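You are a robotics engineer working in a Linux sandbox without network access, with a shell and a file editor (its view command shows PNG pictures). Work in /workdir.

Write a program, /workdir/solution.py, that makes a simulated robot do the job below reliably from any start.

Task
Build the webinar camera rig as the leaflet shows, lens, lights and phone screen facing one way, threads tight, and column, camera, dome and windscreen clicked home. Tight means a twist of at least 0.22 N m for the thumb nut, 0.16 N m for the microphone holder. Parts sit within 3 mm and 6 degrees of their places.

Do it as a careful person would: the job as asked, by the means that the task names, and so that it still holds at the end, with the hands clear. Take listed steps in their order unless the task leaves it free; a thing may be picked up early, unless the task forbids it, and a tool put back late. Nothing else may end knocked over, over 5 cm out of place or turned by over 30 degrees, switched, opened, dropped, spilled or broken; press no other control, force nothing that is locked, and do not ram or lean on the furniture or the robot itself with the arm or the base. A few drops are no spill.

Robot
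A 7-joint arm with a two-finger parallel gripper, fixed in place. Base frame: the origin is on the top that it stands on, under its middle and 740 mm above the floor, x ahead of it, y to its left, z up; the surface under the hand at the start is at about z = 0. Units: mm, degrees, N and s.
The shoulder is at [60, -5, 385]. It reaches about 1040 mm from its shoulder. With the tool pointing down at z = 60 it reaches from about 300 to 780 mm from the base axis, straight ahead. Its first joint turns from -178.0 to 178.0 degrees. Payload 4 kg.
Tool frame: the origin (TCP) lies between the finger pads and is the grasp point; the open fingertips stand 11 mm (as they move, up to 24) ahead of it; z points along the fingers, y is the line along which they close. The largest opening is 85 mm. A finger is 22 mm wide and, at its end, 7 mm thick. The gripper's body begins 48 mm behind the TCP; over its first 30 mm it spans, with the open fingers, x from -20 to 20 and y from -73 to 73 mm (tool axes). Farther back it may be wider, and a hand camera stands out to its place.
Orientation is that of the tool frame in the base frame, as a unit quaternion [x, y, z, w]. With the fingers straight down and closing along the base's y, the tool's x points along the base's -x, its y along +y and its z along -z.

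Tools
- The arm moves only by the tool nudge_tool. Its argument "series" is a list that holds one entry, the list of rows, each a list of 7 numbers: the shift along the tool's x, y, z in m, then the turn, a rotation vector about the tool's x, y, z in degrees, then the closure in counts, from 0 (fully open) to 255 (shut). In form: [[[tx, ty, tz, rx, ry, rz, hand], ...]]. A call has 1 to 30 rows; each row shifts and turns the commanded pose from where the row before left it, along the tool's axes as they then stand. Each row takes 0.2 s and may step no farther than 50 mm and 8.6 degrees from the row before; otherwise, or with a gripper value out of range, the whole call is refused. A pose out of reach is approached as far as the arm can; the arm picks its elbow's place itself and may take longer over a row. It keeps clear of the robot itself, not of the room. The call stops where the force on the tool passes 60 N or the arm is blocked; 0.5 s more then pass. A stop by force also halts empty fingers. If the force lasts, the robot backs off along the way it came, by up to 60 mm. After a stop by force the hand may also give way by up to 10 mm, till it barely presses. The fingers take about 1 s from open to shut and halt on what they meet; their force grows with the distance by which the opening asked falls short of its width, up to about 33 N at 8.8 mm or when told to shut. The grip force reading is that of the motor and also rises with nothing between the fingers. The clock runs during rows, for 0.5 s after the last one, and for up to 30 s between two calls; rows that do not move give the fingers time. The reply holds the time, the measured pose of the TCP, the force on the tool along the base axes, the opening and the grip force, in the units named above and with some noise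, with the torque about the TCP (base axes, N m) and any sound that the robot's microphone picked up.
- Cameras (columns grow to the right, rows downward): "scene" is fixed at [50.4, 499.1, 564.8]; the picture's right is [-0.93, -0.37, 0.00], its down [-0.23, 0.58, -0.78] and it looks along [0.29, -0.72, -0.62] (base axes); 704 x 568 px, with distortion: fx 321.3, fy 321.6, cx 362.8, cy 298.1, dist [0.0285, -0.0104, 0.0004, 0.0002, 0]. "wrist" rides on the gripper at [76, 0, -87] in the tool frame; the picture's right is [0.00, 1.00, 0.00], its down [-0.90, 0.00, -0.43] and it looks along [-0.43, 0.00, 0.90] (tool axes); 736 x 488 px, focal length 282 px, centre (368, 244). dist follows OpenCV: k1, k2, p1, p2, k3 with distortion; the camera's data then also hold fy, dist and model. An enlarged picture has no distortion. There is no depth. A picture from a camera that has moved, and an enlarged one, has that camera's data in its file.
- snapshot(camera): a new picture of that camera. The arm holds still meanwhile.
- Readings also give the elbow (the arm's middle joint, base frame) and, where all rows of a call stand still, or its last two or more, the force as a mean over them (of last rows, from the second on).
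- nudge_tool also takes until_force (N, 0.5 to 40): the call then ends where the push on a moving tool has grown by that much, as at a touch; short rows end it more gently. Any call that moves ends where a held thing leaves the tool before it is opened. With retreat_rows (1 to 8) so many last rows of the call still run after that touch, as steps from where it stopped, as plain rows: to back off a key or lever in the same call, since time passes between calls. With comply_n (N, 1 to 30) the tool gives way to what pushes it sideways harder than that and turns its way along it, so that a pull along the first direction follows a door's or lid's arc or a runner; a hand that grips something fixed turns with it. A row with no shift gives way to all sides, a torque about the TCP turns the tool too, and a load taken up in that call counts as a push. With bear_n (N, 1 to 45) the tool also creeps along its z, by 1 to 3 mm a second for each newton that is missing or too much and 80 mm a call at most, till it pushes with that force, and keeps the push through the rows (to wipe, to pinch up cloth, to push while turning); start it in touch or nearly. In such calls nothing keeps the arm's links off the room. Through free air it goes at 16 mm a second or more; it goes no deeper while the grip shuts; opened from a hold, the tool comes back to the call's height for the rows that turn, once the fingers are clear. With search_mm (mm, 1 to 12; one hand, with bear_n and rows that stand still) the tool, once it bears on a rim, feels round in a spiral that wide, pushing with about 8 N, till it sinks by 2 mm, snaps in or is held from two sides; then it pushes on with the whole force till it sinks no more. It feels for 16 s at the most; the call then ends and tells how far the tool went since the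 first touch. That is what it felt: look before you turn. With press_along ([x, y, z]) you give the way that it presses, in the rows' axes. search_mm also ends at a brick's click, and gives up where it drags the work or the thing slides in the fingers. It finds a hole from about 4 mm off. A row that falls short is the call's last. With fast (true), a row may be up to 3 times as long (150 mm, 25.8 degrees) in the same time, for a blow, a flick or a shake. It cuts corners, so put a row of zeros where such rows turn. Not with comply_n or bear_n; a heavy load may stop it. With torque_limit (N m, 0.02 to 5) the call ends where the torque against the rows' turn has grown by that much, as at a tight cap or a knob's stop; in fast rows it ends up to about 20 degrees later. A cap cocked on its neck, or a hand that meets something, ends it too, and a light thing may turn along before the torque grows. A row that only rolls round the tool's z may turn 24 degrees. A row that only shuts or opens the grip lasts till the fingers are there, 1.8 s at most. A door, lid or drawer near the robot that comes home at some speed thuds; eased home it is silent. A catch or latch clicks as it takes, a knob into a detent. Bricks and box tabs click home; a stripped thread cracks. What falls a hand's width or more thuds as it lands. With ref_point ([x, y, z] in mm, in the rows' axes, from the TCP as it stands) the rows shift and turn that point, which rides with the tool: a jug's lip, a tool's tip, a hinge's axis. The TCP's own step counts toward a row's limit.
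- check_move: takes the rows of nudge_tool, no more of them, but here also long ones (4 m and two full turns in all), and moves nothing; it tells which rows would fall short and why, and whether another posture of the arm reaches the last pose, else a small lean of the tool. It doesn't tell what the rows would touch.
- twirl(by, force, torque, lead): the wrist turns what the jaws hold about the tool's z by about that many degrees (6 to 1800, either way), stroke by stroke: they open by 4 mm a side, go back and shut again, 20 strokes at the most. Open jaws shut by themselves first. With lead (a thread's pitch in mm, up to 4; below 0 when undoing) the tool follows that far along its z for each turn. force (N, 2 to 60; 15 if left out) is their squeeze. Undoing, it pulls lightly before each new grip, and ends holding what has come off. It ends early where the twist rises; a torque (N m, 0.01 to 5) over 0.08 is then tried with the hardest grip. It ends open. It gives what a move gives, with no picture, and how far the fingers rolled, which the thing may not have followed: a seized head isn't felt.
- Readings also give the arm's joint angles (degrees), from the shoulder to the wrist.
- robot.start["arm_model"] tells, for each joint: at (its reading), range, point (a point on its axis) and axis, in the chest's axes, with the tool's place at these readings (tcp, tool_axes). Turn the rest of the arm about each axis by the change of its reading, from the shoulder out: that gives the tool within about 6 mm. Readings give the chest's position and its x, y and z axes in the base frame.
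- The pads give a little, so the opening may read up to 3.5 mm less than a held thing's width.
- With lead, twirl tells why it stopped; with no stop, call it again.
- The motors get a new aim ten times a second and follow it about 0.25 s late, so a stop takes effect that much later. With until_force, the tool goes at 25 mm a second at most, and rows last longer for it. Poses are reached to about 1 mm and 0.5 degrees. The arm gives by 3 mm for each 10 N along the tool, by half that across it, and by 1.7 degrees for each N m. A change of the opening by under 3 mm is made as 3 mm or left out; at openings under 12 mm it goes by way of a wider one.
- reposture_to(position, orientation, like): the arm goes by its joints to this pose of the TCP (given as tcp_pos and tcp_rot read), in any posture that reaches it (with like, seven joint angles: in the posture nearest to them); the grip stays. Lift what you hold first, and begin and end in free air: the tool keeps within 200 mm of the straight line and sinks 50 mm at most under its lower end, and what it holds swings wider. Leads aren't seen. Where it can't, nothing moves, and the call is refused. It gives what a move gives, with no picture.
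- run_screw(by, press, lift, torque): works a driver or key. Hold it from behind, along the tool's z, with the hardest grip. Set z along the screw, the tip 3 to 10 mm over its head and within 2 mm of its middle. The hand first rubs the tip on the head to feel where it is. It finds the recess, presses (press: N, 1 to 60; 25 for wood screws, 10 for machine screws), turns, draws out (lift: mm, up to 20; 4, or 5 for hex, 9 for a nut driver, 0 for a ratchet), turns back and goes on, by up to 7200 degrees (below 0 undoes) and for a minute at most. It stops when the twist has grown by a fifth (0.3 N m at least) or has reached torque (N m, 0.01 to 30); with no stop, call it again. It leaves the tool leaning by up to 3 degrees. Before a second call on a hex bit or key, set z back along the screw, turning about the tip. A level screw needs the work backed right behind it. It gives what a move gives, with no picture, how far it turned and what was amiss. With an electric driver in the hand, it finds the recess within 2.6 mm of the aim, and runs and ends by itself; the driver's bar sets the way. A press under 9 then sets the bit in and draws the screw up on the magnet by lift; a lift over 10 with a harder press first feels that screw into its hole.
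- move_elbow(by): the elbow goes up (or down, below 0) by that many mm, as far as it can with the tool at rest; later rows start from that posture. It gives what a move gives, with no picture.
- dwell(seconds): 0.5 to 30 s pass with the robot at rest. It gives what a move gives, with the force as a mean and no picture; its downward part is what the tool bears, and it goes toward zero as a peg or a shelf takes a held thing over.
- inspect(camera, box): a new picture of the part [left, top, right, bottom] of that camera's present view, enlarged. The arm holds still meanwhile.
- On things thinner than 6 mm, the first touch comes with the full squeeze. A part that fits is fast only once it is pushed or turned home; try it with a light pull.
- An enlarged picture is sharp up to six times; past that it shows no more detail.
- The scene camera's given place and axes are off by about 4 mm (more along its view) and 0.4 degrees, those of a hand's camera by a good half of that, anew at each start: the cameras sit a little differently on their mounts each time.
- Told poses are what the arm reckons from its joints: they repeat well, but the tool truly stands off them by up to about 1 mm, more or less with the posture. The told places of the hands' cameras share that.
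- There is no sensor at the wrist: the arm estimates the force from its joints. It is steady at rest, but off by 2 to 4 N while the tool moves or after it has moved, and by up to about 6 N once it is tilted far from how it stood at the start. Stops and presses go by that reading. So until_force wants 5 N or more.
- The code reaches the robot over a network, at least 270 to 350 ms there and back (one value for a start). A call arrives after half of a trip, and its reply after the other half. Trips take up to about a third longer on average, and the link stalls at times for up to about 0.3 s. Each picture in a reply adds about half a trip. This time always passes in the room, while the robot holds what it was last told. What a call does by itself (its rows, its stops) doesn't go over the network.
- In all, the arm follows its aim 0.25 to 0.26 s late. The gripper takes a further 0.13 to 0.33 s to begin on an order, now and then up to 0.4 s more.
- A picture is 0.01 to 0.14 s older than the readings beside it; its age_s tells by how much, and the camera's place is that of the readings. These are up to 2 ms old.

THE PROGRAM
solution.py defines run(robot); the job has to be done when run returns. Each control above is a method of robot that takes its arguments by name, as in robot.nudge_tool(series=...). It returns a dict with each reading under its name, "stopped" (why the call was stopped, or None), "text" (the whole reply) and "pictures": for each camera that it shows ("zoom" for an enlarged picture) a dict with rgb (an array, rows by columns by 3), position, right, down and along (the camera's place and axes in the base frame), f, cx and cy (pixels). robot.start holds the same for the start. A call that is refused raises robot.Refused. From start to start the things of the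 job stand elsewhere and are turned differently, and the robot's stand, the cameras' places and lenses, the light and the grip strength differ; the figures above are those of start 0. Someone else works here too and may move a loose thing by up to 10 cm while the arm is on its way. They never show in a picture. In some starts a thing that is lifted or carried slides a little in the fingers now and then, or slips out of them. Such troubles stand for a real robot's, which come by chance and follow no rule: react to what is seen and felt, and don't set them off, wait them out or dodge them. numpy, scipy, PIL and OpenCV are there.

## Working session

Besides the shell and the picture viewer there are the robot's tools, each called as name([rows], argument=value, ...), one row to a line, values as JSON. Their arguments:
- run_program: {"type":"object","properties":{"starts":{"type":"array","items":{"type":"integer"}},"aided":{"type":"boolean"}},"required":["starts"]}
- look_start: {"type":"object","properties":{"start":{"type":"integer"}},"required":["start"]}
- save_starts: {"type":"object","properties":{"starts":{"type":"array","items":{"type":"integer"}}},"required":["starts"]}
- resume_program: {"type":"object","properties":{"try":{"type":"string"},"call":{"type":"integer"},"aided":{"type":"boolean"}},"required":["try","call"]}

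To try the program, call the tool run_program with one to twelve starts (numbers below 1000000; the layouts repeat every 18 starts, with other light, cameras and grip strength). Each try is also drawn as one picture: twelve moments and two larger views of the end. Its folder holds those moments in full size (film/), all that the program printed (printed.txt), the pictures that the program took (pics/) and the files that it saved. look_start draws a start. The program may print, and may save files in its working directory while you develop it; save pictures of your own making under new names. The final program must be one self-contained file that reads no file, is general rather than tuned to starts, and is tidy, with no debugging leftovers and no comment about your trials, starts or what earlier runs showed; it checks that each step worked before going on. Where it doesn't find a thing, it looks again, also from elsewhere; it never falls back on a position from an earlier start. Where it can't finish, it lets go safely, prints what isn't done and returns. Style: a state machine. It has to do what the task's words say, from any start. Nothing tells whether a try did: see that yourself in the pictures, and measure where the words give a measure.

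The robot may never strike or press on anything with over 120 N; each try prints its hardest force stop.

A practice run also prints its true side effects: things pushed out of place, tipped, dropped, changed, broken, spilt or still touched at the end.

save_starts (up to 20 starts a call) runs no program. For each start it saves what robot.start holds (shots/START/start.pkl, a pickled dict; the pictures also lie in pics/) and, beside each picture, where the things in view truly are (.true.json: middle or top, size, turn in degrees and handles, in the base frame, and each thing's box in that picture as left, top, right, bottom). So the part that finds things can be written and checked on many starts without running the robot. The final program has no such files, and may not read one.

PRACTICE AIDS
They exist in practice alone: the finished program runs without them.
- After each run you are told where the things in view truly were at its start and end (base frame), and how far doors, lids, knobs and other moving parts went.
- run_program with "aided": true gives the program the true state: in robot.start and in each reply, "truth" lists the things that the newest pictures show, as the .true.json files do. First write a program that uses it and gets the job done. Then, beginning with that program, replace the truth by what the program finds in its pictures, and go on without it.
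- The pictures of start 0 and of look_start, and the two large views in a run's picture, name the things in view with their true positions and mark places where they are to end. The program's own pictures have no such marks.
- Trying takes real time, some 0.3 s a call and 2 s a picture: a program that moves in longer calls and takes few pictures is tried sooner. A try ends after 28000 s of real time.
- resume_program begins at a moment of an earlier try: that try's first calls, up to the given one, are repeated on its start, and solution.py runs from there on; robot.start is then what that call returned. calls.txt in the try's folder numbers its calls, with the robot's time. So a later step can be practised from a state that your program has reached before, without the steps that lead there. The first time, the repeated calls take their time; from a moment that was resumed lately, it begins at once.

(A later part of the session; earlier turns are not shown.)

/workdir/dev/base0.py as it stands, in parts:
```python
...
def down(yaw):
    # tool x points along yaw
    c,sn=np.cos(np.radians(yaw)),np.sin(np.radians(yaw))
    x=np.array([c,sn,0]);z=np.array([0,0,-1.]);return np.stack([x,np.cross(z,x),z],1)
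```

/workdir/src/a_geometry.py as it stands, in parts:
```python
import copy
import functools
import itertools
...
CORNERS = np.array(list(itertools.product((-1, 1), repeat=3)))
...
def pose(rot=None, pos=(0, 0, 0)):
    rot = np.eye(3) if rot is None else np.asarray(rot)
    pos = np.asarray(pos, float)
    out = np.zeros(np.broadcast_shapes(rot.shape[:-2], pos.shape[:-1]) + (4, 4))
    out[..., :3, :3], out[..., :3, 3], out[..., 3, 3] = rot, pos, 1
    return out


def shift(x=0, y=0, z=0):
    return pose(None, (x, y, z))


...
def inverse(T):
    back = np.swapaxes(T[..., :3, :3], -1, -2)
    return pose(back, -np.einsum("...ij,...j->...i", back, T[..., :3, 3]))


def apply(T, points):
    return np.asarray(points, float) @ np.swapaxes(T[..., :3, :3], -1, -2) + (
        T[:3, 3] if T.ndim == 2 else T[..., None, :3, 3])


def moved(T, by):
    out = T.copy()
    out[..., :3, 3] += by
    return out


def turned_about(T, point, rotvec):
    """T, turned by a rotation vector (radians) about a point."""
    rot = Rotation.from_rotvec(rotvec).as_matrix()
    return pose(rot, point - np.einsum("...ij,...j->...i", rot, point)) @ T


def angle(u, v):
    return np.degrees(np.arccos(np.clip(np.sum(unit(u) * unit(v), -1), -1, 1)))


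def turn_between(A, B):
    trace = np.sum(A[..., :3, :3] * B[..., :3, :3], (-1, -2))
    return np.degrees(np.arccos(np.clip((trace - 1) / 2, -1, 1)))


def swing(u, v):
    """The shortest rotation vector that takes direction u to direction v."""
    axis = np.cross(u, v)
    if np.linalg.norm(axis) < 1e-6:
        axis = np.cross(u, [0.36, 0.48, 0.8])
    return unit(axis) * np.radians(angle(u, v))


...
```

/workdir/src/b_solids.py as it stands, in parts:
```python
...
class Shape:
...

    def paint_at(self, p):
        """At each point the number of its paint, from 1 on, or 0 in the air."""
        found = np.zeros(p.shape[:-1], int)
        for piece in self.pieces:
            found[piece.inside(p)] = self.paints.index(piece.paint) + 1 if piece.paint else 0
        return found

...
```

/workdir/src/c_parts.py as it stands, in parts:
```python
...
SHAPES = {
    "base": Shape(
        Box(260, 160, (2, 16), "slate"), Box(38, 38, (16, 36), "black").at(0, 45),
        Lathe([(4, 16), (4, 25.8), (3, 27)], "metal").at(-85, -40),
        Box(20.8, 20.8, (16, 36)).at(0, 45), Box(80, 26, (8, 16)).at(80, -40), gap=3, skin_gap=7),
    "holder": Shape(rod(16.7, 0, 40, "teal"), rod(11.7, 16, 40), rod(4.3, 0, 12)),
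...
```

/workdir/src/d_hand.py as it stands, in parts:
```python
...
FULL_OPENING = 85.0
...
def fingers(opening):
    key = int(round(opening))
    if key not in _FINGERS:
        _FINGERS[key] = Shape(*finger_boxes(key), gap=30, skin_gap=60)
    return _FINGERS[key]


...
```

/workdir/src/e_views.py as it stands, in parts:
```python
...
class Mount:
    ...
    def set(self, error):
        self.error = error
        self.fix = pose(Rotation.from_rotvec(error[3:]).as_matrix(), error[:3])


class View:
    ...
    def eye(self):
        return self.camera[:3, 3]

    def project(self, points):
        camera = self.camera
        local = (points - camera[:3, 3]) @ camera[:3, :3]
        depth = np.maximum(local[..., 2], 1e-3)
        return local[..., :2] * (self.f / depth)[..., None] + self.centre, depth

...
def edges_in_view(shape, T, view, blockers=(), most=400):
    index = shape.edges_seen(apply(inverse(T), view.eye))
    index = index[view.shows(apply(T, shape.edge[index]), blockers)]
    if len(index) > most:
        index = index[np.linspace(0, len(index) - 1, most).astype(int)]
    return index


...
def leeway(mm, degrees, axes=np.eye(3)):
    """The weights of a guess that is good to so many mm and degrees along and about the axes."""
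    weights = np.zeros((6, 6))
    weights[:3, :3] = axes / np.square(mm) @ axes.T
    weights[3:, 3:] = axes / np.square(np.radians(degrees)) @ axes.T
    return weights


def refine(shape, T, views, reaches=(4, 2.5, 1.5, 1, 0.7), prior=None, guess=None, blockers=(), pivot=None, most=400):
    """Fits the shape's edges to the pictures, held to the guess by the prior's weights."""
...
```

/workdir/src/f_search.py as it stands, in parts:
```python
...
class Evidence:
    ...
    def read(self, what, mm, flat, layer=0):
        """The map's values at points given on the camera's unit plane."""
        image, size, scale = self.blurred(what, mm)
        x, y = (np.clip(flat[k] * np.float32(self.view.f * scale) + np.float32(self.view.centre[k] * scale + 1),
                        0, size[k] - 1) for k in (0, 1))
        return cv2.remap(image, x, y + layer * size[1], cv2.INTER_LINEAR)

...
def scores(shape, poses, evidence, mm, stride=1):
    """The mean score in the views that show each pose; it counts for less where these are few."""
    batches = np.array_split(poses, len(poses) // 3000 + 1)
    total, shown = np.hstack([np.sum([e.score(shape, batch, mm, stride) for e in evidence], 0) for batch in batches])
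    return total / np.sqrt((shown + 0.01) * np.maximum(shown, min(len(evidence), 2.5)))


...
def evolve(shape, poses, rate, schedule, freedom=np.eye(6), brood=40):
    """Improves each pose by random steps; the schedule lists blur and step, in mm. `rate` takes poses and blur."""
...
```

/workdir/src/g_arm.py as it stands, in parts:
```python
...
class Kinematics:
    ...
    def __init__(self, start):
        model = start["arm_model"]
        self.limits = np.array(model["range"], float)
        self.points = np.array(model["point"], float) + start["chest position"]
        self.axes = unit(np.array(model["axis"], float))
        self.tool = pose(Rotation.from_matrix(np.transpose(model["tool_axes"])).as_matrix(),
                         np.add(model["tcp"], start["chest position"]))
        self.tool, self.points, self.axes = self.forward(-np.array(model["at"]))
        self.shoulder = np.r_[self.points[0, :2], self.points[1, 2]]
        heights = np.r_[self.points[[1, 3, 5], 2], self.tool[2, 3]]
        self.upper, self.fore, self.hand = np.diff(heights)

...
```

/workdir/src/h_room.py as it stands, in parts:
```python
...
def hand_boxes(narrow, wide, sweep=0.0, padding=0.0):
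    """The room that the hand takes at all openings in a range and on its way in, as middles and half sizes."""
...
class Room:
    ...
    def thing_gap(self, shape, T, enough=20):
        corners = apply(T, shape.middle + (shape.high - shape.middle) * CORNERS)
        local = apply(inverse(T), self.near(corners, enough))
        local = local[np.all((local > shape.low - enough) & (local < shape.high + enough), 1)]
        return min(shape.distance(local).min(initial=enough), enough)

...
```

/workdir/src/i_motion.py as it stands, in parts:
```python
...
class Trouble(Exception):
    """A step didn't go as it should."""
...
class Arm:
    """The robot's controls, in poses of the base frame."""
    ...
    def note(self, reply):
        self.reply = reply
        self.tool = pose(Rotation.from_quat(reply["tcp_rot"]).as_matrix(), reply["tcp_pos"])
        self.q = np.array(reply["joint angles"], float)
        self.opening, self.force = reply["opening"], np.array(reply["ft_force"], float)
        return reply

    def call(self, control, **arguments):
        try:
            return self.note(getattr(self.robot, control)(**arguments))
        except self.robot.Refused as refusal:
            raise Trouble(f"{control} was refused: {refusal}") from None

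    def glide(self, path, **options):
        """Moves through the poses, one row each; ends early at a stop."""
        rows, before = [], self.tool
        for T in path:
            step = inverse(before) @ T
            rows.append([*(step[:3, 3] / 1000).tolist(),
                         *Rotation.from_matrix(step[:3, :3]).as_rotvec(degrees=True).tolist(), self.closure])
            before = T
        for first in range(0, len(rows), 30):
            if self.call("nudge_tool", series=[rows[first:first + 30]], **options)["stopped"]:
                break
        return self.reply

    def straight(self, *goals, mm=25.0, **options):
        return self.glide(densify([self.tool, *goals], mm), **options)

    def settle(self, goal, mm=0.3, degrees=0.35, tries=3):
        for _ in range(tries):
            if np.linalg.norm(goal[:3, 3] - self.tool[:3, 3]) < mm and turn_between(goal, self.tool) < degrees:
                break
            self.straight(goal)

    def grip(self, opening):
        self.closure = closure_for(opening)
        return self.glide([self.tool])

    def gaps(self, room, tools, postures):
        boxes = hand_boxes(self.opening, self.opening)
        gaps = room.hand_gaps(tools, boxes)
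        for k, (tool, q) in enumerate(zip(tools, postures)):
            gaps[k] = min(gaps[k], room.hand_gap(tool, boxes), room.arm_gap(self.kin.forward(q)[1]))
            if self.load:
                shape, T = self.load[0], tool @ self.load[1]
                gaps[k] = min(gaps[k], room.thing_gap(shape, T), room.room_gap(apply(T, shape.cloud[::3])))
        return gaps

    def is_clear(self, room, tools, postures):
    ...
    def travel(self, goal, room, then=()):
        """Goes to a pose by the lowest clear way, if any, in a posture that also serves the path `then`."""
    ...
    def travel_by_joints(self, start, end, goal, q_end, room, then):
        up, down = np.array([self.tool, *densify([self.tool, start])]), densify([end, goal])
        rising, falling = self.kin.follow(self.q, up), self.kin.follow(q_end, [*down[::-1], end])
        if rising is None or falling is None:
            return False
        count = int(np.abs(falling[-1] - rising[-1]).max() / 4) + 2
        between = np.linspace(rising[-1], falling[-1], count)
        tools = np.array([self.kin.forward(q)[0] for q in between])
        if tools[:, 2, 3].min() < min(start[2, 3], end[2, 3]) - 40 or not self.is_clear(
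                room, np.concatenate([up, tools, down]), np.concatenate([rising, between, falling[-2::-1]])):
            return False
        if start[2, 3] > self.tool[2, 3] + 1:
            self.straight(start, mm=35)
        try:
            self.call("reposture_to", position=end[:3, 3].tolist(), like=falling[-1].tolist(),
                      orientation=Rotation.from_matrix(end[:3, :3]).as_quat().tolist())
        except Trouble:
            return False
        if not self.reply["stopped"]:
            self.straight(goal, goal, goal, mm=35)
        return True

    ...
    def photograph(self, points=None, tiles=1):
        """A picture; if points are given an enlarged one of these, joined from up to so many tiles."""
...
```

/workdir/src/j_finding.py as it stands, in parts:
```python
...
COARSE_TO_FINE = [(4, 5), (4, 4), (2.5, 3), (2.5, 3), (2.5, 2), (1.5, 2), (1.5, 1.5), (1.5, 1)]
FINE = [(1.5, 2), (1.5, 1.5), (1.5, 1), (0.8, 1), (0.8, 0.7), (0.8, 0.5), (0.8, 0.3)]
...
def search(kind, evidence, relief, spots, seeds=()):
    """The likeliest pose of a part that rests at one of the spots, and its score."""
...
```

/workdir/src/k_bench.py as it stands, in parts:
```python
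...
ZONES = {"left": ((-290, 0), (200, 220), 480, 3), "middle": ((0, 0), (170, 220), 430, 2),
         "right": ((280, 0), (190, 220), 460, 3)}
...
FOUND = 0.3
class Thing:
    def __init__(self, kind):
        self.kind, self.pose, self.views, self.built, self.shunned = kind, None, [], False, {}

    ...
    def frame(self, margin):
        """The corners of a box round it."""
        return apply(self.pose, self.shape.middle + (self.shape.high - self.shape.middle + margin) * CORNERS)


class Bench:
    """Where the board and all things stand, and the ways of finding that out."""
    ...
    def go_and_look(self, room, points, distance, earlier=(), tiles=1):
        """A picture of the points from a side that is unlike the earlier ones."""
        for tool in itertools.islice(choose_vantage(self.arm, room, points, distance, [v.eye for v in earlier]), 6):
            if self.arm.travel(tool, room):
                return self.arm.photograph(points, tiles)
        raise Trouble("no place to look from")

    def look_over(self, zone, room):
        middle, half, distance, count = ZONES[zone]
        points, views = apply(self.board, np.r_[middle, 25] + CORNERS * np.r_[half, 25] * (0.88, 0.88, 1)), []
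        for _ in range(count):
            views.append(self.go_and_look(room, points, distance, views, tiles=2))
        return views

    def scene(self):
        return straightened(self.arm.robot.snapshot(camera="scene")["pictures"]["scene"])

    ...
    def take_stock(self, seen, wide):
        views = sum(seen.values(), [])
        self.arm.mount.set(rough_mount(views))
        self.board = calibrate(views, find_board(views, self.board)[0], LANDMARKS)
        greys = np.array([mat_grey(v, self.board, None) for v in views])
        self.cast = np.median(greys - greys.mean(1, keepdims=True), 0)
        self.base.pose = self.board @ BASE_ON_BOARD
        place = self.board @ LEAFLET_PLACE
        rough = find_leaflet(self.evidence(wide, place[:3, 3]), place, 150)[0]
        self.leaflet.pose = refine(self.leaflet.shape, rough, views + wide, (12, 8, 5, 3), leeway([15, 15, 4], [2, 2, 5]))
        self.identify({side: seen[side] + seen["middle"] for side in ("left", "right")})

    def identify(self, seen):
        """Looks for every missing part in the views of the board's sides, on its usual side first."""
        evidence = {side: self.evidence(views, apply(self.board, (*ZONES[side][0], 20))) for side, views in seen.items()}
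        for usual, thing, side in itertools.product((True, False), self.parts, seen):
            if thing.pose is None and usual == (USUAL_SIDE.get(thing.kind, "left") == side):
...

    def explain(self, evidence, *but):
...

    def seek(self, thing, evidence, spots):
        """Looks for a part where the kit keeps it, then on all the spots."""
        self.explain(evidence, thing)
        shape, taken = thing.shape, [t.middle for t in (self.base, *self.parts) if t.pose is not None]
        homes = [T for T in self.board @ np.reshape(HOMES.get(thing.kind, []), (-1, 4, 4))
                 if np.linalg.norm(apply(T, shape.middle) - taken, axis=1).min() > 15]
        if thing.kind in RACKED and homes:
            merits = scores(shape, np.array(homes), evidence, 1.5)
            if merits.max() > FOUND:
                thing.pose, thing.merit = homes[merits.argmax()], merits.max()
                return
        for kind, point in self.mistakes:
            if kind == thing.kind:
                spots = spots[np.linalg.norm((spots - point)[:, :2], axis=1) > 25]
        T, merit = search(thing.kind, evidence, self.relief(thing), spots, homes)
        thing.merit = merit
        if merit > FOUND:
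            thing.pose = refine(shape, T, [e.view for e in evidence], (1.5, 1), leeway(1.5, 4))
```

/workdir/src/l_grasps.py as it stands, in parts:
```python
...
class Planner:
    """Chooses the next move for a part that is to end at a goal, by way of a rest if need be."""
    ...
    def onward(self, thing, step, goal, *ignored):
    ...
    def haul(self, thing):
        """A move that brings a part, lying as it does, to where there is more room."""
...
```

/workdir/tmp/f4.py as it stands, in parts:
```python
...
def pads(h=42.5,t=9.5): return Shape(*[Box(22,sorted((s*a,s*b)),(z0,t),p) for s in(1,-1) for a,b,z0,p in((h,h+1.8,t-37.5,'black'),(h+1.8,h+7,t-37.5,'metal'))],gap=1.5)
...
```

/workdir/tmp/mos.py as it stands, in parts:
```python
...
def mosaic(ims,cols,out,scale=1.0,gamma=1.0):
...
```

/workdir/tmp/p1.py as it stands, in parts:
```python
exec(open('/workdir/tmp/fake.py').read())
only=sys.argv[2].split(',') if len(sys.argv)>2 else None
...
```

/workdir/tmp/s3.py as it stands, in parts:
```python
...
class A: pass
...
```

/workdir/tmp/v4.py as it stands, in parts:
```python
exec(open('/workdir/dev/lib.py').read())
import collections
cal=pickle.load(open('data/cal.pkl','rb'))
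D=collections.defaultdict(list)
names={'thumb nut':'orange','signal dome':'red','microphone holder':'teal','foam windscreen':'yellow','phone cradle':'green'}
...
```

```bash
cd /workdir
python3 - <<'E'
k='/workdir/src/k_bench.py'
s=open(k).read().rstrip('\n')+'\n'
s+='''
    def score(self, thing, T, views):
        evidence = self.evidence(views, apply(T, thing.shape.middle))
        return scores(thing.shape, T[None], evidence, 1.2)[0]

    def blockers(self, thing, *more):
        return [(t.shape, t.pose) for t in self.parts if t is not thing and t.pose is not None
                and np.linalg.norm(t.middle - thing.middle) < 130 + t.shape.radius] + list(more)

    def examine(self, thing):
        """Looks at a loose part from two sides and fits it afresh; forgets its pose if it isn't there."""
        room, views = self.room(), []
        for _ in range(2):
            views.append(self.go_and_look(room, thing.frame(22), 190 + thing.shape.radius, views))
        evidence, relief = self.evidence(views, thing.middle), self.relief(thing)
        self.explain(evidence, thing)
        spots = thing.middle + np.array(list(itertools.product(range(-20, 21, 4), range(-20, 21, 4), [0])))
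        T, thing.merit = search(thing.kind, evidence, relief, spots, [thing.pose])
        if thing.merit > FOUND:
            thing.pose, thing.views = T, views
            thing.pose = refine(thing.shape, T, views, (1.5, 1, 0.7), leeway(1.5, 4), blockers=self.blockers(thing))
        else:
            self.mistakes.append((thing.kind, thing.middle))
            thing.pose = None

    def confirm(self, thing, view):
        """Whether a new view shows the part where it was; its pose gains from that view."""
        T = refine(thing.shape, thing.pose, [view], (3, 2, 1), leeway(1.5, 3), blockers=self.blockers(thing))
        thing.merit = self.score(thing, T, [view])
        if thing.merit < 0.6 * FOUND or np.linalg.norm(apply(T, thing.shape.middle) - thing.middle) > 4:
            return False
        thing.views = thing.views[-2:] + [view]
        thing.pose = refine(thing.shape, T, thing.views + [view], (1.5, 1, 0.7), leeway(1, 2), thing.pose, self.blockers(thing))
        return True

    def look_for(self, thing, near=None):
        """Looks for a missing part round the place where it was last known, or else all over the board."""
        room = self.room()
        if near is None:
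            seen = {zone: self.look_over(zone, room) for zone in ZONES}
            self.mistakes = self.mistakes[-2:]
            return self.identify({side: seen[side] + seen["middle"] for side in ("left", "right")})
        near, views = np.r_[near[:2], 20], []
        for _ in range(3):
            views.append(self.go_and_look(room, near + CORNERS * (120, 120, 20), 380, views, tiles=2))
        spots = near + np.array(list(itertools.product(range(-135, 136, 5), range(-135, 136, 5), [0])))
        self.seek(thing, self.evidence(views, near), spots)


'''
open(k,'w').write(s)
E
cat > src/n_builder.py <<'E'
# ------------------------------------------------------------ state machine

class Builder:
    """Each state is a method that does one thing, checks it and returns the next state."""

    def __init__(self, robot):
        self.arm = Arm(robot)
        self.bench = Bench(self.arm)
        self.rig = {"base": self.bench.base}
        self.step = self.part = self.move = self.held = self.last_seen = None
        self.setbacks = collections.Counter()

    def run(self, state):
        while state:
            try:
                state = state()
            except Trouble as trouble:
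                print(f"{self.step.name if self.step else 'survey'}: {trouble}")
                state = self.recover if state != self.recover else self.finish

    # ---- what is where

    def goals(self):
        """Where every part is to end, going by the parts that are built in already."""
        goals = {name: thing.pose for name, thing in self.rig.items()}
        for step in STEPS:
            goals.setdefault(step.name, goals[step.on] @ step.place)
        return goals

    @property
    def support(self):
        return self.rig[self.step.on]

    def destination(self):
        """Where the held part is to go, turned as planned."""
        return self.support.pose @ self.move.place if self.move.final else self.move.end

    def in_hand(self):
        return self.arm.tool @ self.held

    def carrying(self, held):
        self.held, self.arm.load = held, None if held is None else (self.part.shape, held)

    # ---- states

    def survey(self):
        self.bench.survey()
        return self.choose

    def choose(self):
        self.step = next((step for step in STEPS if step.name not in self.rig), None)
        if self.step is None:
            return self.finish
        loose = [t for t in self.bench.parts if t.kind == self.step.kind and not t.built]
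        goal = self.goals()[self.step.name][:3, 3]
        self.part = min(loose, key=lambda t: np.inf if t.pose is None else np.linalg.norm(t.middle - goal))
        self.last_seen = None
        return self.find

    def find(self):
        part, bench = self.part, self.bench
        if part.pose is None:
            near, self.last_seen = self.last_seen, None
            bench.look_for(part, near)
        if part.pose is not None and not part.views and not part.racked:
            self.last_seen = part.middle
            bench.examine(part)
        if part.pose is None:
            raise Trouble("the part isn't to be seen")
        return self.plan

    def plan(self):
        goals = self.goals()
        planner = Planner(self.arm, self.bench, [(SHAPES[s.kind], goals[s.name]) for s in STEPS[:STEPS.index(self.step)]])
        self.move = planner.onward(self.part, self.step, goals[self.step.name]) or planner.haul(self.part)
        if self.move is None:
            raise Trouble("there is no way to take the part")
        self.move.place = inverse(self.support.pose) @ self.move.end
        self.move.spin = inverse(self.part.pose) @ self.move.start
        return self.reach

    def reach(self):
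        arm, part, move = self.arm, self.part, self.move
        grasp = move.spin @ move.grasp
        tool = part.pose @ grasp
        arm.grip(min(move.width + 2 * move.slack, FULL_OPENING))
        if not arm.travel(tool @ shift(z=-STAND_OFF), self.bench.room(), [tool, moved(tool, LIFT * Z)]):
            part.shun(move)
            raise Trouble("no clear way to the part")
        if not self.bench.confirm(part, arm.photograph(part.frame(8))):
            part.views, part.racked = [], False
            raise Trouble("the part has moved")
        tool = part.pose @ grasp
        arm.straight(tool @ shift(z=-22))
        arm.straight(tool, until_force=9)
        if np.linalg.norm(arm.tool[:3, 3] - tool[:3, 3]) > 2.5:
            part.shun(move)
            part.views = []
            raise Trouble("the hand met something on its way in")
        return self.take

    def take(self):
        arm, part, move = self.arm, self.part, self.move
        arm.grip(0)
        part.views, part.racked, self.last_seen = [], False, part.middle
        if not (0.5 if move.askew else 0.7) * move.width - 2 < arm.opening < move.width + 4:
            part.shun(move)
            raise Trouble(f"the fingers closed to {arm.opening:.1f} mm")
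        held = inverse(arm.tool) @ part.pose @ move.spin
        self.carrying(held if move.askew else squeezed(held, move.grasp))
        part.pose = None
        arm.straight(moved(arm.tool, LIFT * Z), mm=10)
        self.see_held()
        return self.carry

    def see_held(self, view=None):
        """Finds out how the part sits in the fingers."""
        arm, part = self.arm, self.part
        self.last_seen = apply(self.in_hand(), part.shape.middle)
        view = view or arm.photograph(apply(self.in_hand(), part.shape.box(10)))
        T, merit = fit_held(part.shape, self.in_hand(), self.bench.evidence([view], self.last_seen)[0], self.move.askew)
        part.merit = merit
        if arm.opening < 0.5 * self.move.width - 2:
            self.carrying(None)
            raise Trouble("the part has slipped out")
        self.carrying(inverse(view.tool) @ T)

    def carry(self):
        arm, rise = self.arm, (self.step.depth + HOVER if self.move.final else 12)
        tool = self.destination() @ inverse(self.held)
        if not arm.travel(moved(tool, (rise + 6) * Z), self.bench.room(), [tool]):
            self.part.shun(self.move)
            raise Trouble("no clear way with the part")
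        return self.align if self.move.final else self.put_down

    def put_down(self):
        arm, shape = self.arm, self.part.shape
        self.see_held()
        tool = self.move.end @ inverse(self.held)
        arm.straight(moved(tool, 6 * Z))
        arm.straight(moved(tool, -3 * Z), mm=1.5, until_force=5)
        arm.ease_off()
        return self.let_go

    def align(self):
        arm, step, support = self.arm, self.step, self.support
        for _ in range(3):
            site = apply(self.destination(), CORNERS * (28, 28, 8) + Z * min(step.depth, 20))
            view = arm.photograph(np.vstack([site, apply(self.in_hand(), self.part.shape.box(4))]), tiles=2)
            self.see_held(view)
            support.pose = refine(support.shape, support.pose, [view], (2, 1.2, 0.8), leeway([1, 1, 0.4], 0.4),
                                  blockers=self.bench.blockers(support, (self.part.shape, self.in_hand())),
                                  pivot=step.place[:3, 3])
            target = moved(self.destination(), (step.depth + 3) * Z)
            near = np.linalg.norm((target - self.in_hand())[:2, 3]) < 1 and turn_between(target, self.in_hand()) < 1.5
            arm.settle(target @ inverse(self.held))
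            if near:
                break
        return self.insert

    def height(self):
        """How far the held part is over its seat."""
        return (self.in_hand() - self.destination())[2, 3]

    def insert(self):
        arm, step = self.arm, self.step
        seat = self.destination() @ inverse(self.held)
        arm.straight(moved(seat, -1.5 * Z), mm=2.5, until_force=8)
        if self.height() > 2.5 and not step.twist:
            arm.bear(20 if step.click else 9, search_mm=3)
        elif step.click:
            arm.bear(20)
        if step.twist:
            return self.screw
        arm.ease_off()
        return self.let_go

    def screw(self):
        arm = self.arm
        for _ in range(3):
            arm.call("twirl", by=1800, force=20, torque=1.4 * self.step.twist, lead=1.5)
            if "twist" in arm.reply["text"]:
                break
        return self.let_go

    def let_go(self):
        arm, part = self.arm, self.part
        part.pose = self.in_hand()
        self.carrying(None)
        arm.grip(min(self.move.width + 2 * self.move.end_slack, FULL_OPENING))
        arm.straight(arm.tool @ shift(z=-STAND_OFF), mm=15)
        return self.check if self.move.final else self.find

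    def check(self):
        part, step = self.part, self.step
        part.pose = self.destination()
        view = self.arm.photograph(part.frame(12), tiles=2)
        T = refine(part.shape, part.pose, [view], (4, 2.5, 1.5, 1), leeway([1, 1, 4], 2), blockers=self.bench.blockers(part))
        part.merit = self.bench.score(part, T, [view])
        part.off = inverse(part.pose) @ T
        part.pose, part.built, self.rig[step.name] = T @ inverse(self.move.place) @ step.place, True, part
        return self.choose

    def recover(self):
        arm = self.arm
        self.setbacks[self.step] += 1
        if self.step is None or self.setbacks[self.step] > 6:
            return self.finish
        if self.held is not None:
            return self.finish
        arm.grip(max(arm.opening, self.move.width + 8) if self.move else FULL_OPENING)
        arm.straight(arm.tool @ shift(z=-STAND_OFF), mm=15)
        return self.find

    def finish(self):
        missing = [step.name for step in STEPS if step.name not in self.rig]
        print("Not done: " + ", ".join(missing) if missing else "The rig is built.")


def squeezed(held, grasp):
    """The pose in the hand after the pads have turned and pushed the part square to them."""
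    centre = apply(held, grasp[:3, 3])
    held = turned_about(held, centre, swing(held[:3, :3] @ grasp[:3, 1], Y))
    return moved(held, -centre[1] * Y)


def fit_held(shape, T, evidence, askew):
    """The pose and score of a held part, which may have slid or swung between the pads."""
    tool = evidence.view.tool
    axes, freedom = tool[:3, :3], np.diag([1.0] * 6 if askew else [1, 0.1, 1, 0.1, 1, 0.1])

    def rate(tried, blur):
        return scores(shape, tried, [evidence], blur) - 0.004 * np.linalg.norm((tried - T)[:, :3, 3], axis=1)

    poses, merits = evolve(shape, np.array([T] * 5), rate, COARSE_TO_FINE[2:] + FINE[3:], freedom @ np.kron(np.eye(2), axes.T))
    pivot, prior = apply(inverse(T), tool[:3, 3]), leeway([1, 0.4, 1], [1.5, 4, 1.5], axes)
    still = refine(shape, T, [evidence.view], (2, 1.2, 0.8), prior, pivot=pivot)
    slid = refine(shape, poses[merits.argmax()], [evidence.view], (1.2, 0.8), prior, pivot=pivot)
    merits = scores(shape, np.array([still, slid]), [evidence], 0.8)
    return (slid, merits[1]) if merits[1] > merits[0] + 0.12 else (still, merits[0])


def run(robot):
    builder = Builder(robot)
    builder.run(builder.survey)
E
python3 - <<'E'
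def sub(p,a,b):
    s=open(p).read(); assert a in s,(p,a); open(p,'w').write(s.replace(a,b))
sub('/workdir/src/a_geometry.py',"import copy\n","import collections\nimport copy\n")
k='/workdir/src/k_bench.py'
sub(k,"self.kind, self.pose, self.views, self.built, self.shunned = kind, None, [], False, {}","self.kind, self.pose, self.views, self.shunned = kind, None, [], collections.Counter()\n        self.built = self.racked = False")
sub(k,'''        """The corners of a box round it."""
        return apply(self.pose, self.shape.middle + (self.shape.high - self.shape.middle + margin) * CORNERS)
''','''        return apply(self.pose, self.shape.box(margin))

    def shun(self, move):
        """Makes the way of taking it that went wrong less likely next time."""
        self.shunned[move.index] += 5
''')
sub(k,"thing.pose, thing.merit = homes[merits.argmax()], merits.max()","thing.pose, thing.merit, thing.racked = homes[merits.argmax()], merits.max(), True")
sub('/workdir/src/b_solids.py','''    def paint_at(self''','''    def box(self, margin=0.0):
        """The corners of a box round the shape."""
        return self.middle + (self.high - self.middle + margin) * CORNERS

    def paint_at(self''')
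sub('/workdir/src/h_room.py',"apply(T, shape.middle + (shape.high - shape.middle) * CORNERS)","apply(T, shape.box())")
m='/workdir/src/i_motion.py'
sub(m,'''        return self.glide([self.tool])
''','''        return self.glide([self.tool])

    def bear(self, newtons, rows=8, **options):
        """Presses straight down."""
        return self.glide([self.tool] * rows, bear_n=newtons, press_along=(-self.tool[2, :3]).tolist(), **options)

    def ease_off(self):
        """Takes the load off the tool, so that it doesn't spring forward when it lets go."""
        load = self.force[2]
        if load > 3:
            self.straight(moved(self.tool, 0.25 * (load - 2) * Z))
''')
sub(m,'''        boxes = hand_boxes(self.opening, self.opening)
''','''        boxes = hand_boxes(round(self.opening), round(self.opening))
''')
E
cat > dev/trace.py <<'E'


# ---- practice-only tracing
import pickle,time,os,json
np.set_printoptions(precision=1,suppress=True,linewidth=200)
_log=open('o.txt','w');_n=[0,0]
def P(*x): _log.write(' '.join(f'{v:.2f}' if isinstance(v,(float,np.floating)) else str(v) for v in x)+'\n');_log.flush()
_print=print
def print(*x): P('!!',*x);_print(*x)
def _d(A,B):
    "B relative to A in world axes"
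    return f"{(B-A)[:3,3]}{Rotation.from_matrix(B[:3,:3]@A[:3,:3].T).as_rotvec(degrees=True)}"
def _ov(name,view,items):
    k=2 if view.size.max()<500 else 1
    im=(255*(view.rgb/255.)**.7).astype(np.uint8).copy()
    for sh,T in items:
        idx=edges_in_view(sh,T,view,[i for i in items if i[1] is not T],most=3000)
        for u in view.project(apply(T,sh.edge[idx]))[0]: cv2.circle(im,(int(u[0]*16),int(u[1]*16)),16,(0,255,0),-1,cv2.LINE_AA,4)
    _n[1]+=1;cv2.imwrite(f'v{_n[1]:03d}_{name}.jpg',im[:,:,::-1],[1,88])
    c=view.told;pickle.dump((dict(rgb=cv2.imencode('.jpg',view.rgb,[1,97])[1],position=c[:3,3],right=c[:3,0],down=c[:3,1],along=c[:3,2],f=view.f,cx=view.centre[0]+.5,cy=view.centre[1]+.5),view.tool,view.opening,view.mount.error,[([k for k in SHAPES if SHAPES[k] is s][0],T) for s,T in items]),open(f'v{_n[1]:03d}.pkl','wb'))
    return _n[1]
class Spy:
    def __init__(s,r): s.r=r;s.start=r.start;s.Refused=r.Refused
    def __getattr__(s,name):
        def f(**k):
            rep=getattr(s.r,name)(**k);_n[0]+=1
            if name not in('inspect','snapshot'):
                o={a:b for a,b in k.items() if a not in('series','position','orientation','like','press_along')}
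                extra=[l for l in rep['text'].split('\n') if l.strip() and l.split(':')[0].strip() not in _KEYS]
                if o or extra or rep['stopped'] or name!='nudge_tool':
                    P(f"   #{_n[0]} {name[:6]} {o or ''} t={rep['time_s']} z={rep['tcp_pos'][2]} F={rep['ft_force']} op={rep['opening']}",rep['stopped'] or '',' | '.join(extra)[:330])
            return rep
        return f
_KEYS={'time_s','tcp_pos','tcp_rot','ft_force','torque','opening','gripper_force','joint angles','elbow','chest position','chest axes','mean force'}
def _wrap(cls,name,after):
    old=getattr(cls,name)
    def f(s,*a,**k):
        pre=dict(s.__dict__);pre['poses']={id(x):x.pose for x in a if isinstance(x,Thing)};pre['support']=s.support.pose if cls is Builder and s.step else None
        r=None
        try: r=old(s,*a,**k);return r
        finally:
            try: after(s,pre,r,*a)
            except Exception as e: P('trace error',name,repr(e))
    f.__name__=name;setattr(cls,name,f)
def _brd(b,t): return f"{apply(inverse(b.board),t.middle).round()} tilt {angle(t.pose[:3,2],Z):.0f}" if t.pose is not None else 'LOST'
_wrap(Bench,'identify',lambda b,p,r,seen:P('found',[(t.kind[:4],round(float(getattr(t,'merit',0)),2)) for t in b.parts if not t.built]))
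def _ex(b,p,r,t):
    P('  examine',t.kind,t.merit,_brd(b,t),_d(p['poses'][id(t)],t.pose) if t.pose is not None else '',[_ov('exam_'+t.kind,v,[(t.shape,t.pose)]) for v in t.views])
_wrap(Bench,'examine',_ex)
_wrap(Bench,'confirm',lambda b,p,r,t,v:P('  confirm',r,t.merit,_d(p['poses'][id(t)],t.pose),_ov('conf_'+t.kind,v,[(t.shape,t.pose)])))
_wrap(Bench,'look_for',lambda b,p,r,t,near=None:P('  look_for',t.kind,getattr(t,'merit',0),_brd(b,t)))
def _pl(s,p,r):
    m=s.move
    if m: P('  plan','final' if m.final else 'haul' if m.askew else 'rest',m.cost,f"tilt {angle((m.start@m.grasp)[:3,2],-Z):.0f}>{angle((m.end@m.grasp)[:3,2],-Z):.0f} w {m.width:.1f} slack {m.slack} at {m.grasp[:3,3]}",'' if m.final else apply(inverse(s.bench.board),m.end[:3,3]),'cpu',round(time.process_time()))
_wrap(Builder,'plan',_pl)
_fit=fit_held;_last=[None]
def fit_held(shape,T,e,*a):
    r=_fit(shape,T,e,*a);_last[0]=e.view;return r
def _sh(s,p,r,view=None):
    if s.held is not None:
        items=[(s.part.shape,_last[0].tool@s.held)]+([(s.support.shape,s.support.pose)] if view else [])
        P('  held',s.part.merit,'op',s.arm.opening,_d(p['held'],s.held),_ov('held_'+s.part.kind,_last[0],items))
_wrap(Builder,'see_held',_sh)
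_wrap(Builder,'align',lambda s,p,r:P('  aligned: support moved',_d(p['support'],s.support.pose),'part off',_d(s.destination(),s.in_hand())))
_wrap(Builder,'insert',lambda s,p,r:P('  inserted',_d(s.destination(),s.in_hand()),s.arm.force))
_wrap(Builder,'screw',lambda s,p,r:P('  screwed',_d(s.destination(),s.in_hand()),s.arm.force))
_photo=Arm.photograph
def _ph(s,*a,**k):
    _last[0]=_photo(s,*a,**k);return _last[0]
Arm.photograph=_ph
_wrap(Builder,'check',lambda s,p,r:P('  check',s.part.merit,_d(np.eye(4),s.part.off),_ov('check_'+s.part.kind,_last[0],[(s.part.shape,s.part.pose)])))
def _save(s,p,r):
    P('==',s.step.name if s.step else 'end','call',_n[0],'t',s.arm.reply['time_s'],'cpu',round(time.process_time()),'real',round(time.time()-_t0))
    b=s.bench;things=[b.base,b.leaflet]+b.parts
    pickle.dump((b.board,b.cast,s.arm.mount.error,[(t.pose,t.built,t.racked) for t in things],{k:things.index(t) for k,t in s.rig.items()},s.arm.closure),open(f'state{_n[0]}.pkl','wb'))
_wrap(Builder,'choose',_save)
_t0=time.time()
def run(robot):
    s=Builder(Spy(robot));state=s.survey
    if robot.start['time_s']>1:
        b=s.bench;things=[b.base,b.leaflet]+b.parts;path=open('/workdir/dev/resume.txt').read().strip()
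        b.board,b.cast,e,L,rig,s.arm.closure=pickle.load(open(path,'rb'));s.arm.mount.set(e);_n[0]=int(path.split('state')[-1][:-4])
        for t,l in zip(things,L): t.pose,t.built,t.racked=l
        s.rig={k:things[i] for k,i in rig.items()};state=s.choose
        st0=pickle.load(open('/workdir/shots/0/start.pkl','rb'));robot.start.setdefault('pictures',{}).setdefault('wrist',st0['pictures']['wrist'])
    try: s.run(state)
    except Exception:
        import traceback;P(traceback.format_exc());_print('CRASH')
E
python3 dev/build.py dev/trace.py
```

```text
2230 lines
```

run_program(starts=[14])

```text
start 14: the program ran to its end; ended at 279 s after 93 calls; force stops 0; side effects: none; picture: runs/011_start14/film.png
truly, at the start (base frame, mm): crossbar middle [340.0, 457.0, 29.0], turned 180.0 degrees; thick washer middle [530.0, 460.0, 19.0], turned 180.0 degrees; video light middle [103.0, 391.0, 33.0], turned 155.0 degrees; diffuser middle [130.0, 465.0, 41.0], turned 180.0 degrees; video light middle [-27.0, 318.0, 20.0], turned 34.0 degrees; diffuser middle [20.0, 465.0, 41.0], turned 180.0 degrees; pencil microphone middle [683.0, 235.0, 52.0], turned -18.0 degrees; phone cradle middle [130.0, 260.0, 25.0], turned 180.0 degrees; pink phone middle [20.0, 260.0, 75.0], turned 180.0 degrees; square column middle [649.0, 376.0, 23.0], turned -8.0 degrees; thumb nut middle [587.0, 264.0, 17.0], turned 149.0 degrees; small camera middle [688.0, 492.0, 36.0], turned 103.0 degrees; signal dome middle [745.0, 427.0, 17.0], turned -149.0 degrees; microphone holder middle [600.0, 189.0, 28.0], turned 16.0 degrees; foam windscreen middle [768.0, 262.0, 24.0], turned -21.0 degrees; rig leaflet middle [381.0, 36.0, 133.0], turned -175.0 degrees
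truly, at the end (base frame, mm): crossbar middle [340.0, 457.0, 29.0], turned 180.0 degrees; video light middle [103.0, 392.0, 33.0], turned 155.0 degrees; diffuser middle [130.0, 465.0, 41.0], turned 180.0 degrees; video light middle [-27.0, 318.0, 20.0], turned 34.0 degrees; diffuser middle [20.0, 465.0, 41.0], turned 180.0 degrees; pencil microphone middle [683.0, 235.0, 52.0], turned -18.0 degrees; phone cradle middle [130.0, 260.0, 25.0], turned 180.0 degrees; pink phone middle [20.0, 260.0, 75.0], turned 180.0 degrees; square column middle [649.0, 376.0, 23.0], turned -8.0 degrees; thumb nut middle [587.0, 264.0, 17.0], turned 149.0 degrees; small camera middle [688.0, 492.0, 36.0], turned 103.0 degrees; signal dome middle [745.0, 427.0, 17.0], turned -149.0 degrees; microphone holder middle [425.0, 340.0, 44.0], turned 164.0 degrees; foam windscreen middle [768.0, 262.0, 24.0], turned -21.0 degrees; rig base middle [340.0, 300.0, 26.0], turned -180.0 degrees; rig parts board middle [340.0, 345.0, 15.0], turned 180.0 degrees
microphone holder: the part has moved
microphone holder: the part isn't to be seen
column: there is no way to take the part
column: there is no way to take the part
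column: there is no way to take the part
column: there is no way to take the part
column: there is no way to take the part
column: there is no way to take the part
column: there is no way to take the part
Not done: column, crossbar, washer, thumb nut, camera, dome, left light, right light, left diffuser, right diffuser, cradle, microphone, phone, windscreen
```

```bash
cd /workdir; cut -c1-420 runs/011_start14/o.txt; ls runs/011_start14 | tr '\n' ' '
```

```text
   #1 nudge_  t=4.2 z=410.4 F=[1.5, -1.6, 0.8] op=85.2  joints allow a turn about the tool's z of: [320.0, -50.0]
   #4 nudge_  t=7.8 z=320.7 F=[1.2, -1.0, -2.0] op=85.2  joints allow a turn about the tool's z of: [290.0, -80.0]
   #7 nudge_  t=13.6 z=310.0 F=[0.8, 1.9, 0.2] op=85.2  joints allow a turn about the tool's z of: [270.0, -130.0]
   #11 nudge_  t=19.1 z=362.1 F=[0.6, -0.2, -1.2] op=85.2  joints allow a turn about the tool's z of: [300.0, -120.0]
   #14 nudge_  t=22.9 z=281.1 F=[1.3, -0.5, 0.7] op=85.2  joints allow a turn about the tool's z of: [330.0, -90.0]
   #18 nudge_  t=27.4 z=503.4 F=[1.1, 0.4, -1.1] op=85.2  joints allow a turn about the tool's z of: [260.0, -130.0]
   #20 nudge_  t=31.3 z=383.5 F=[0.4, -2.3, -0.7] op=85.2  joints allow a turn about the tool's z of: [40.0, -40.0]
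   #23 nudge_  t=35.0 z=251.7 F=[0.1, -2.3, 1.8] op=85.2  joints allow a turn about the tool's z of: [350.0, -80.0]
   #25 nudge_  t=39.1 z=353.7 F=[0.8, -1.4, -1.5] op=85.2  joints allow a turn about the tool's z of: [150.0, -120.0]
found [('cros', 1.4), ('phon', 0.68), ('diff', 0.68), ('diff', 0.56), ('wash', 1.48), ('hold', 1.08), ('nut', 1.08), ('wind', 0.85), ('dome', 0.93), ('crad', 1.27), ('came', 0.68), ('ligh', 0.94), ('ligh', 0.61), ('colu', 0.45), ('micr', 0.76)]
== microphone holder call 28 t 39.10 cpu 41 real 93
   #29 nudge_  t=75.3 z=152.0 F=[1.1, -0.5, 0.4] op=85.2  joints allow a turn about the tool's z of: [340.0, -60.0]
   #31 nudge_  t=78.2 z=155.2 F=[0.0, -2.4, -0.3] op=85.2  joints allow a turn about the tool's z of: [330.0, -100.0]
  examine holder 1.17 [-260.  156.   28.] tilt 1 [-0.1  0.1 -0.5][ 0.3 -0.1 -1.4] [1, 2]
  plan final 1.05 tilt 1>0 w 33.4 slack 7.0 at [ 0.   0.  32.6]  cpu 42
   #33 nudge_  t=81.5 z=155.2 F=[0.2, -2.5, -0.3] op=47.2  joints allow a turn about the tool's z of: [330.0, -100.0]
   #34 nudge_  t=86.0 z=95.3 F=[-0.4, 0.9, -0.5] op=47.2  joints allow a turn about the tool's z of: [220.0, -210.0]
  confirm False -0.51 [0. 0. 0.][0. 0. 0.] 3
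!! microphone holder: the part has moved
   #36 nudge_  t=87.6 z=95.2 F=[-0.4, 0.9, -0.6] op=47.2  joints allow a turn about the tool's z of: [220.0, -210.0]
   #37 nudge_  t=89.2 z=150.5 F=[1.0, -0.8, -0.4] op=47.2  joints allow a turn about the tool's z of: [220.0, -210.0]
   #38 nudge_  t=91.0 z=144.2 F=[1.8, 0.1, -0.6] op=47.2  joints allow a turn about the tool's z of: [240.0, -220.0]
   #40 nudge_  t=94.5 z=142.1 F=[0.9, -0.1, 1.1] op=47.2  joints allow a turn about the tool's z of: [220.0, -160.0]
  examine holder -0.16 LOST  []
!! microphone holder: the part isn't to be seen
   #42 nudge_  t=96.4 z=142.2 F=[1.0, -0.2, 1.2] op=47.2  joints allow a turn about the tool's z of: [220.0, -160.0]
   #43 nudge_  t=98.1 z=188.4 F=[0.6, -0.8, 0.1] op=47.2  joints allow a turn about the tool's z of: [210.0, -160.0]
   #44 nudge_  t=100.8 z=307.6 F=[2.0, -1.4, -0.6] op=47.2  joints allow a turn about the tool's z of: [260.0, -130.0]
   #47 nudge_  t=104.8 z=237.4 F=[0.1, -0.9, -0.1] op=47.2  joints allow a turn about the tool's z of: [230.0, -150.0]
   #50 nudge_  t=110.6 z=261.5 F=[-1.1, -1.3, 0.0] op=47.2  joints allow a turn about the tool's z of: [260.0, -210.0]
  look_for holder 1.24 [-175.  134.   28.] tilt 0
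   #53 nudge_  t=114.7 z=147.3 F=[-0.1, 0.4, 0.5] op=47.2  joints allow a turn about the tool's z of: [290.0, -190.0]
   #55 nudge_  t=117.7 z=149.9 F=[2.1, 0.7, 1.1] op=47.2  joints allow a turn about the tool's z of: [230.0, -170.0]
  examine holder 1.14 [-174.  135.   28.] tilt 0 [-0.3 -0.4  0.4][   0.1    0.3 -142.7] [4, 5]
  plan final 1.03 tilt 0>0 w 33.4 slack 7.0 at [ 0.   0.  30.5]  cpu 45
   #57 nudge_  t=120.2 z=149.9 F=[2.0, 0.7, 1.1] op=47.2  joints allow a turn about the tool's z of: [230.0, -170.0]
   #58 nudge_  t=125.5 z=93.1 F=[1.0, -0.7, -0.2] op=47.2  joints allow a turn about the tool's z of: [90.0, -360.0]
  confirm True 1.31 [-0.1 -0.2 -0.2][-0.3 -0.  -0.4] 6
   #60 nudge_  t=127.4 z=59.7 F=[-0.6, -0.3, -0.5] op=47.2  joints allow a turn about the tool's z of: [90.0, -360.0]
   #61 nudge_ {'until_force': 9} t=129.1 z=38.1 F=[-0.2, -0.6, 0.0] op=47.2  joints allow a turn about the tool's z of: [90.0, -360.0]
   #62 nudge_  t=131.2 z=38.5 F=[0.1, -0.6, -0.2] op=33.5  joints allow a turn about the tool's z of: [90.0, -360.0]
   #63 nudge_  t=132.9 z=68.8 F=[-0.4, 0.1, -1.3] op=33.5  joints allow a turn about the tool's z of: [90.0, -360.0]
  held 0.91 op 33.50 [-0.2  0.1 -0.3][-0.5  0.   0.1] 7
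   #65 nudge_  t=139.2 z=78.6 F=[1.5, -0.8, -1.0] op=33.5  joints allow a turn about the tool's z of: [210.0, -240.0]
  held 0.92 op 33.50 [ 0.  -0.1 -0. ][ 0.1 -0.   0. ] 8
   #68 nudge_  t=141.4 z=68.1 F=[0.8, -0.1, -0.8] op=33.5  joints allow a turn about the tool's z of: [210.0, -240.0]
   #69 nudge_  t=142.5 z=67.8 F=[1.0, -0.4, -1.1] op=33.5  joints allow a turn about the tool's z of: [210.0, -240.0]
   #70 nudge_  t=143.6 z=68.7 F=[0.7, -0.6, -1.4] op=33.5  joints allow a turn about the tool's z of: [210.0, -240.0]
  aligned: support moved [-0.1  0.4 -0.3][ 0.5  0.  -0.1] part off [-0.  -0.1 14.4][ 0.   0.2 -0.2]
   #71 nudge_ {'until_force': 8} t=145.8 z=58.4 F=[0.5, -1.4, 1.4] op=33.5 stopped in row 7: the force on the tool changed by as much as was asked; the commanded pose now lies on the row's line, as far along as the tool got joints allow a turn about the tool's z of: [210.0, -240.0] | stopped in row 7: the force on the tool changed by as much as was asked; the commanded pose now lies on the row's line, as far along as
  inserted [-0.2 -0.2  4.1][-0.1  0.1 -0.2] [ 0.5 -1.4  1.4]
   #72 twirl {'by': 1800, 'force': 20, 'torque': 0.22399999999999998, 'lead': 1.5} t=213.9 z=56.8 F=[0.7, -1.8, -0.4] op=50.8  fingers rolled: 910.0 | strokes: 6
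   #73 twirl {'by': 1800, 'force': 20, 'torque': 0.22399999999999998, 'lead': 1.5} t=241.6 z=56.7 F=[-0.1, -0.3, -0.9] op=50.4 the twist at the wrist rose to the torque asked for fingers rolled: 143.0 | strokes: 3 | stopped: the twist at the wrist rose to the torque asked for
  screwed [-0.1  1.6  2.4][   0.6    1.7 -113.7] [-0.1 -0.3 -0.9]
   #74 nudge_  t=243.1 z=56.6 F=[-0.1, -0.3, -0.9] op=40.4  joints allow a turn about the tool's z of: [100.0, -350.0]
   #75 nudge_  t=244.7 z=112.2 F=[0.4, -1.5, -0.2] op=40.4  joints allow a turn about the tool's z of: [100.0, -350.0]
  check 1.16 [-0.1 -0.6  1.5][-0.7  0.1 -1. ] 9
== column call 77 t 244.70 cpu 46 real 432
   #78 nudge_  t=248.2 z=194.7 F=[-0.2, -0.3, -0.7] op=40.4  joints allow a turn about the tool's z of: [130.0, -330.0]
   #80 nudge_  t=251.2 z=134.0 F=[0.7, -2.2, -1.5] op=40.4  joints allow a turn about the tool's z of: [100.0, -330.0]
  examine column 0.46 [-113.  218.   14.] tilt 90 [-180.2  -17.9   -1.4][  -2.6    6.8 -179.5] [10, 11]
!! column: there is no way to take the part
   #82 nudge_  t=259.0 z=134.2 F=[0.1, -3.1, -2.0] op=85.2  joints allow a turn about the tool's z of: [100.0, -330.0]
   #83 nudge_  t=260.6 z=176.9 F=[0.6, -1.8, -1.5] op=85.2  joints allow a turn about the tool's z of: [100.0, -320.0]
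!! column: there is no way to take the part
   #84 nudge_  t=262.8 z=176.4 F=[0.6, -1.7, -1.5] op=85.2  joints allow a turn about the tool's z of: [100.0, -320.0]
   #85 nudge_  t=264.4 z=219.3 F=[1.2, -3.7, -2.3] op=85.2  joints allow a turn about the tool's z of: [90.0, -320.0]
!! column: there is no way to take the part
   #86 nudge_  t=266.7 z=219.2 F=[1.3, -3.3, -2.3] op=85.2  joints allow a turn about the tool's z of: [90.0, -320.0]
   #87 nudge_  t=268.3 z=261.4 F=[-1.0, -0.2, -2.2] op=85.2  joints allow a turn about the tool's z of: [80.0, -310.0]
!! column: there is no way to take the part
   #88 nudge_  t=270.6 z=261.4 F=[-1.0, 0.0, -2.1] op=85.2  joints allow a turn about the tool's z of: [80.0, -310.0]
   #89 nudge_  t=272.2 z=304.8 F=[-0.7, -2.0, -3.0] op=85.2  joints allow a turn about the tool's z of: [70.0, -290.0]
!! column: there is no way to take the part
   #90 nudge_  t=274.7 z=304.7 F=[-0.7, -2.0, -2.9] op=85.2  joints allow a turn about the tool's z of: [70.0, -290.0]
   #91 nudge_  t=275.8 z=307.3 F=[0.2, -1.9, -3.1] op=85.2  out of reach, approached as far as the arm can: row 1 (row 1: joint 6 at its end (1 is at the shoulder); short by 10.0 mm and 0.0 degrees) | joints allow a turn about the tool's z of: [70.0, -290.0]
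!! column: there is no way to take the part
   #92 nudge_  t=278.0 z=307.1 F=[0.3, -1.8, -3.1] op=85.2  joints allow a turn about the tool's z of: [70.0, -290.0]
   #93 nudge_  t=279.0 z=309.7 F=[0.6, -1.7, -2.0] op=85.2  out of reach, approached as far as the arm can: row 1 (row 1: joint 6 at its end (1 is at the shoulder); short by 11.0 mm and 0.0 degrees) | joints allow a turn about the tool's z of: [70.0, -290.0]
!! column: there is no way to take the part
!! Not done: column, crossbar, washer, thumb nut, camera, dome, left light, right light, left diffuser, right diffuser, cradle, microphone, phone, windscreen
calls.txt film film.png o.txt pics printed.txt solution.py state28.pkl state77.pkl v001.pkl v001_exam_holder.jpg v002.pkl v002_exam_holder.jpg v003.pkl v003_conf_holder.jpg v004.pkl v004_exam_holder.jpg v005.pkl v005_exam_holder.jpg v006.pkl v006_conf_holder.jpg v007.pkl v007_held_holder.jpg v008.pkl v008_held_holder.jpg v009.pkl v009_check_holder.jpg v010.pkl v010_exam_column.jpg v011.pkl v011_exam_column.jpg 
```

```bash
cd /workdir; cat > dev/show.py <<'E'
import sys,glob,cv2;sys.path.insert(0,'/workdir/tmp')
from mos import mosaic
# usage: show.py RUN n n n ... [-wWIDTH] [-cCOLS]
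W=480;C=4;ims=[];run=None
for a in sys.argv[1:]:
    if a[:2]=='-w':W=int(a[2:]);continue
    if a[:2]=='-c':C=int(a[2:]);continue
    if '_' in a: run=glob.glob(f'/workdir/runs/{a.replace("_","_start")}')[0];continue
    for f in glob.glob(f'{run}/v{int(a):03d}_*.jpg'):
        im=cv2.imread(f)[:,:,::-1];s=min(W/im.shape[1],W*.75/im.shape[0]);im=cv2.resize(im,None,fx=s,fy=s,interpolation=cv2.INTER_AREA).copy();cv2.putText(im,f.split('/')[-1][1:-4],(3,14),0,.5,(255,255,0));ims.append(im)
mosaic(ims,min(C,len(ims)),'/workdir/tmp/a.jpg')
E
python3 dev/show.py 011_14 6 7 8 9 10 11 -c3 -w500; ls runs/011_start14/pics | head -40 | tr '\n' ' '
```

```text
000_scene.json 000_scene.png 000_wrist.json 000_wrist.png 002_zoom.json 002_zoom.png 003_zoom.json 003_zoom.png 006_zoom.json 006_zoom.png 007_zoom.json 007_zoom.png 010_zoom.json 010_zoom.png 011_zoom.json 011_zoom.png 012_scene.json 012_scene.png 014_zoom.json 014_zoom.png 015_zoom.json 015_zoom.png 018_zoom.json 018_zoom.png 019_zoom.json 019_zoom.png 020_scene.json 020_scene.png 022_zoom.json 022_zoom.png 025_zoom.json 025_zoom.png 026_zoom.json 026_zoom.png 028_zoom.json 028_zoom.png 031_zoom.json 031_zoom.png 032_zoom.json 032_zoom.png 
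```

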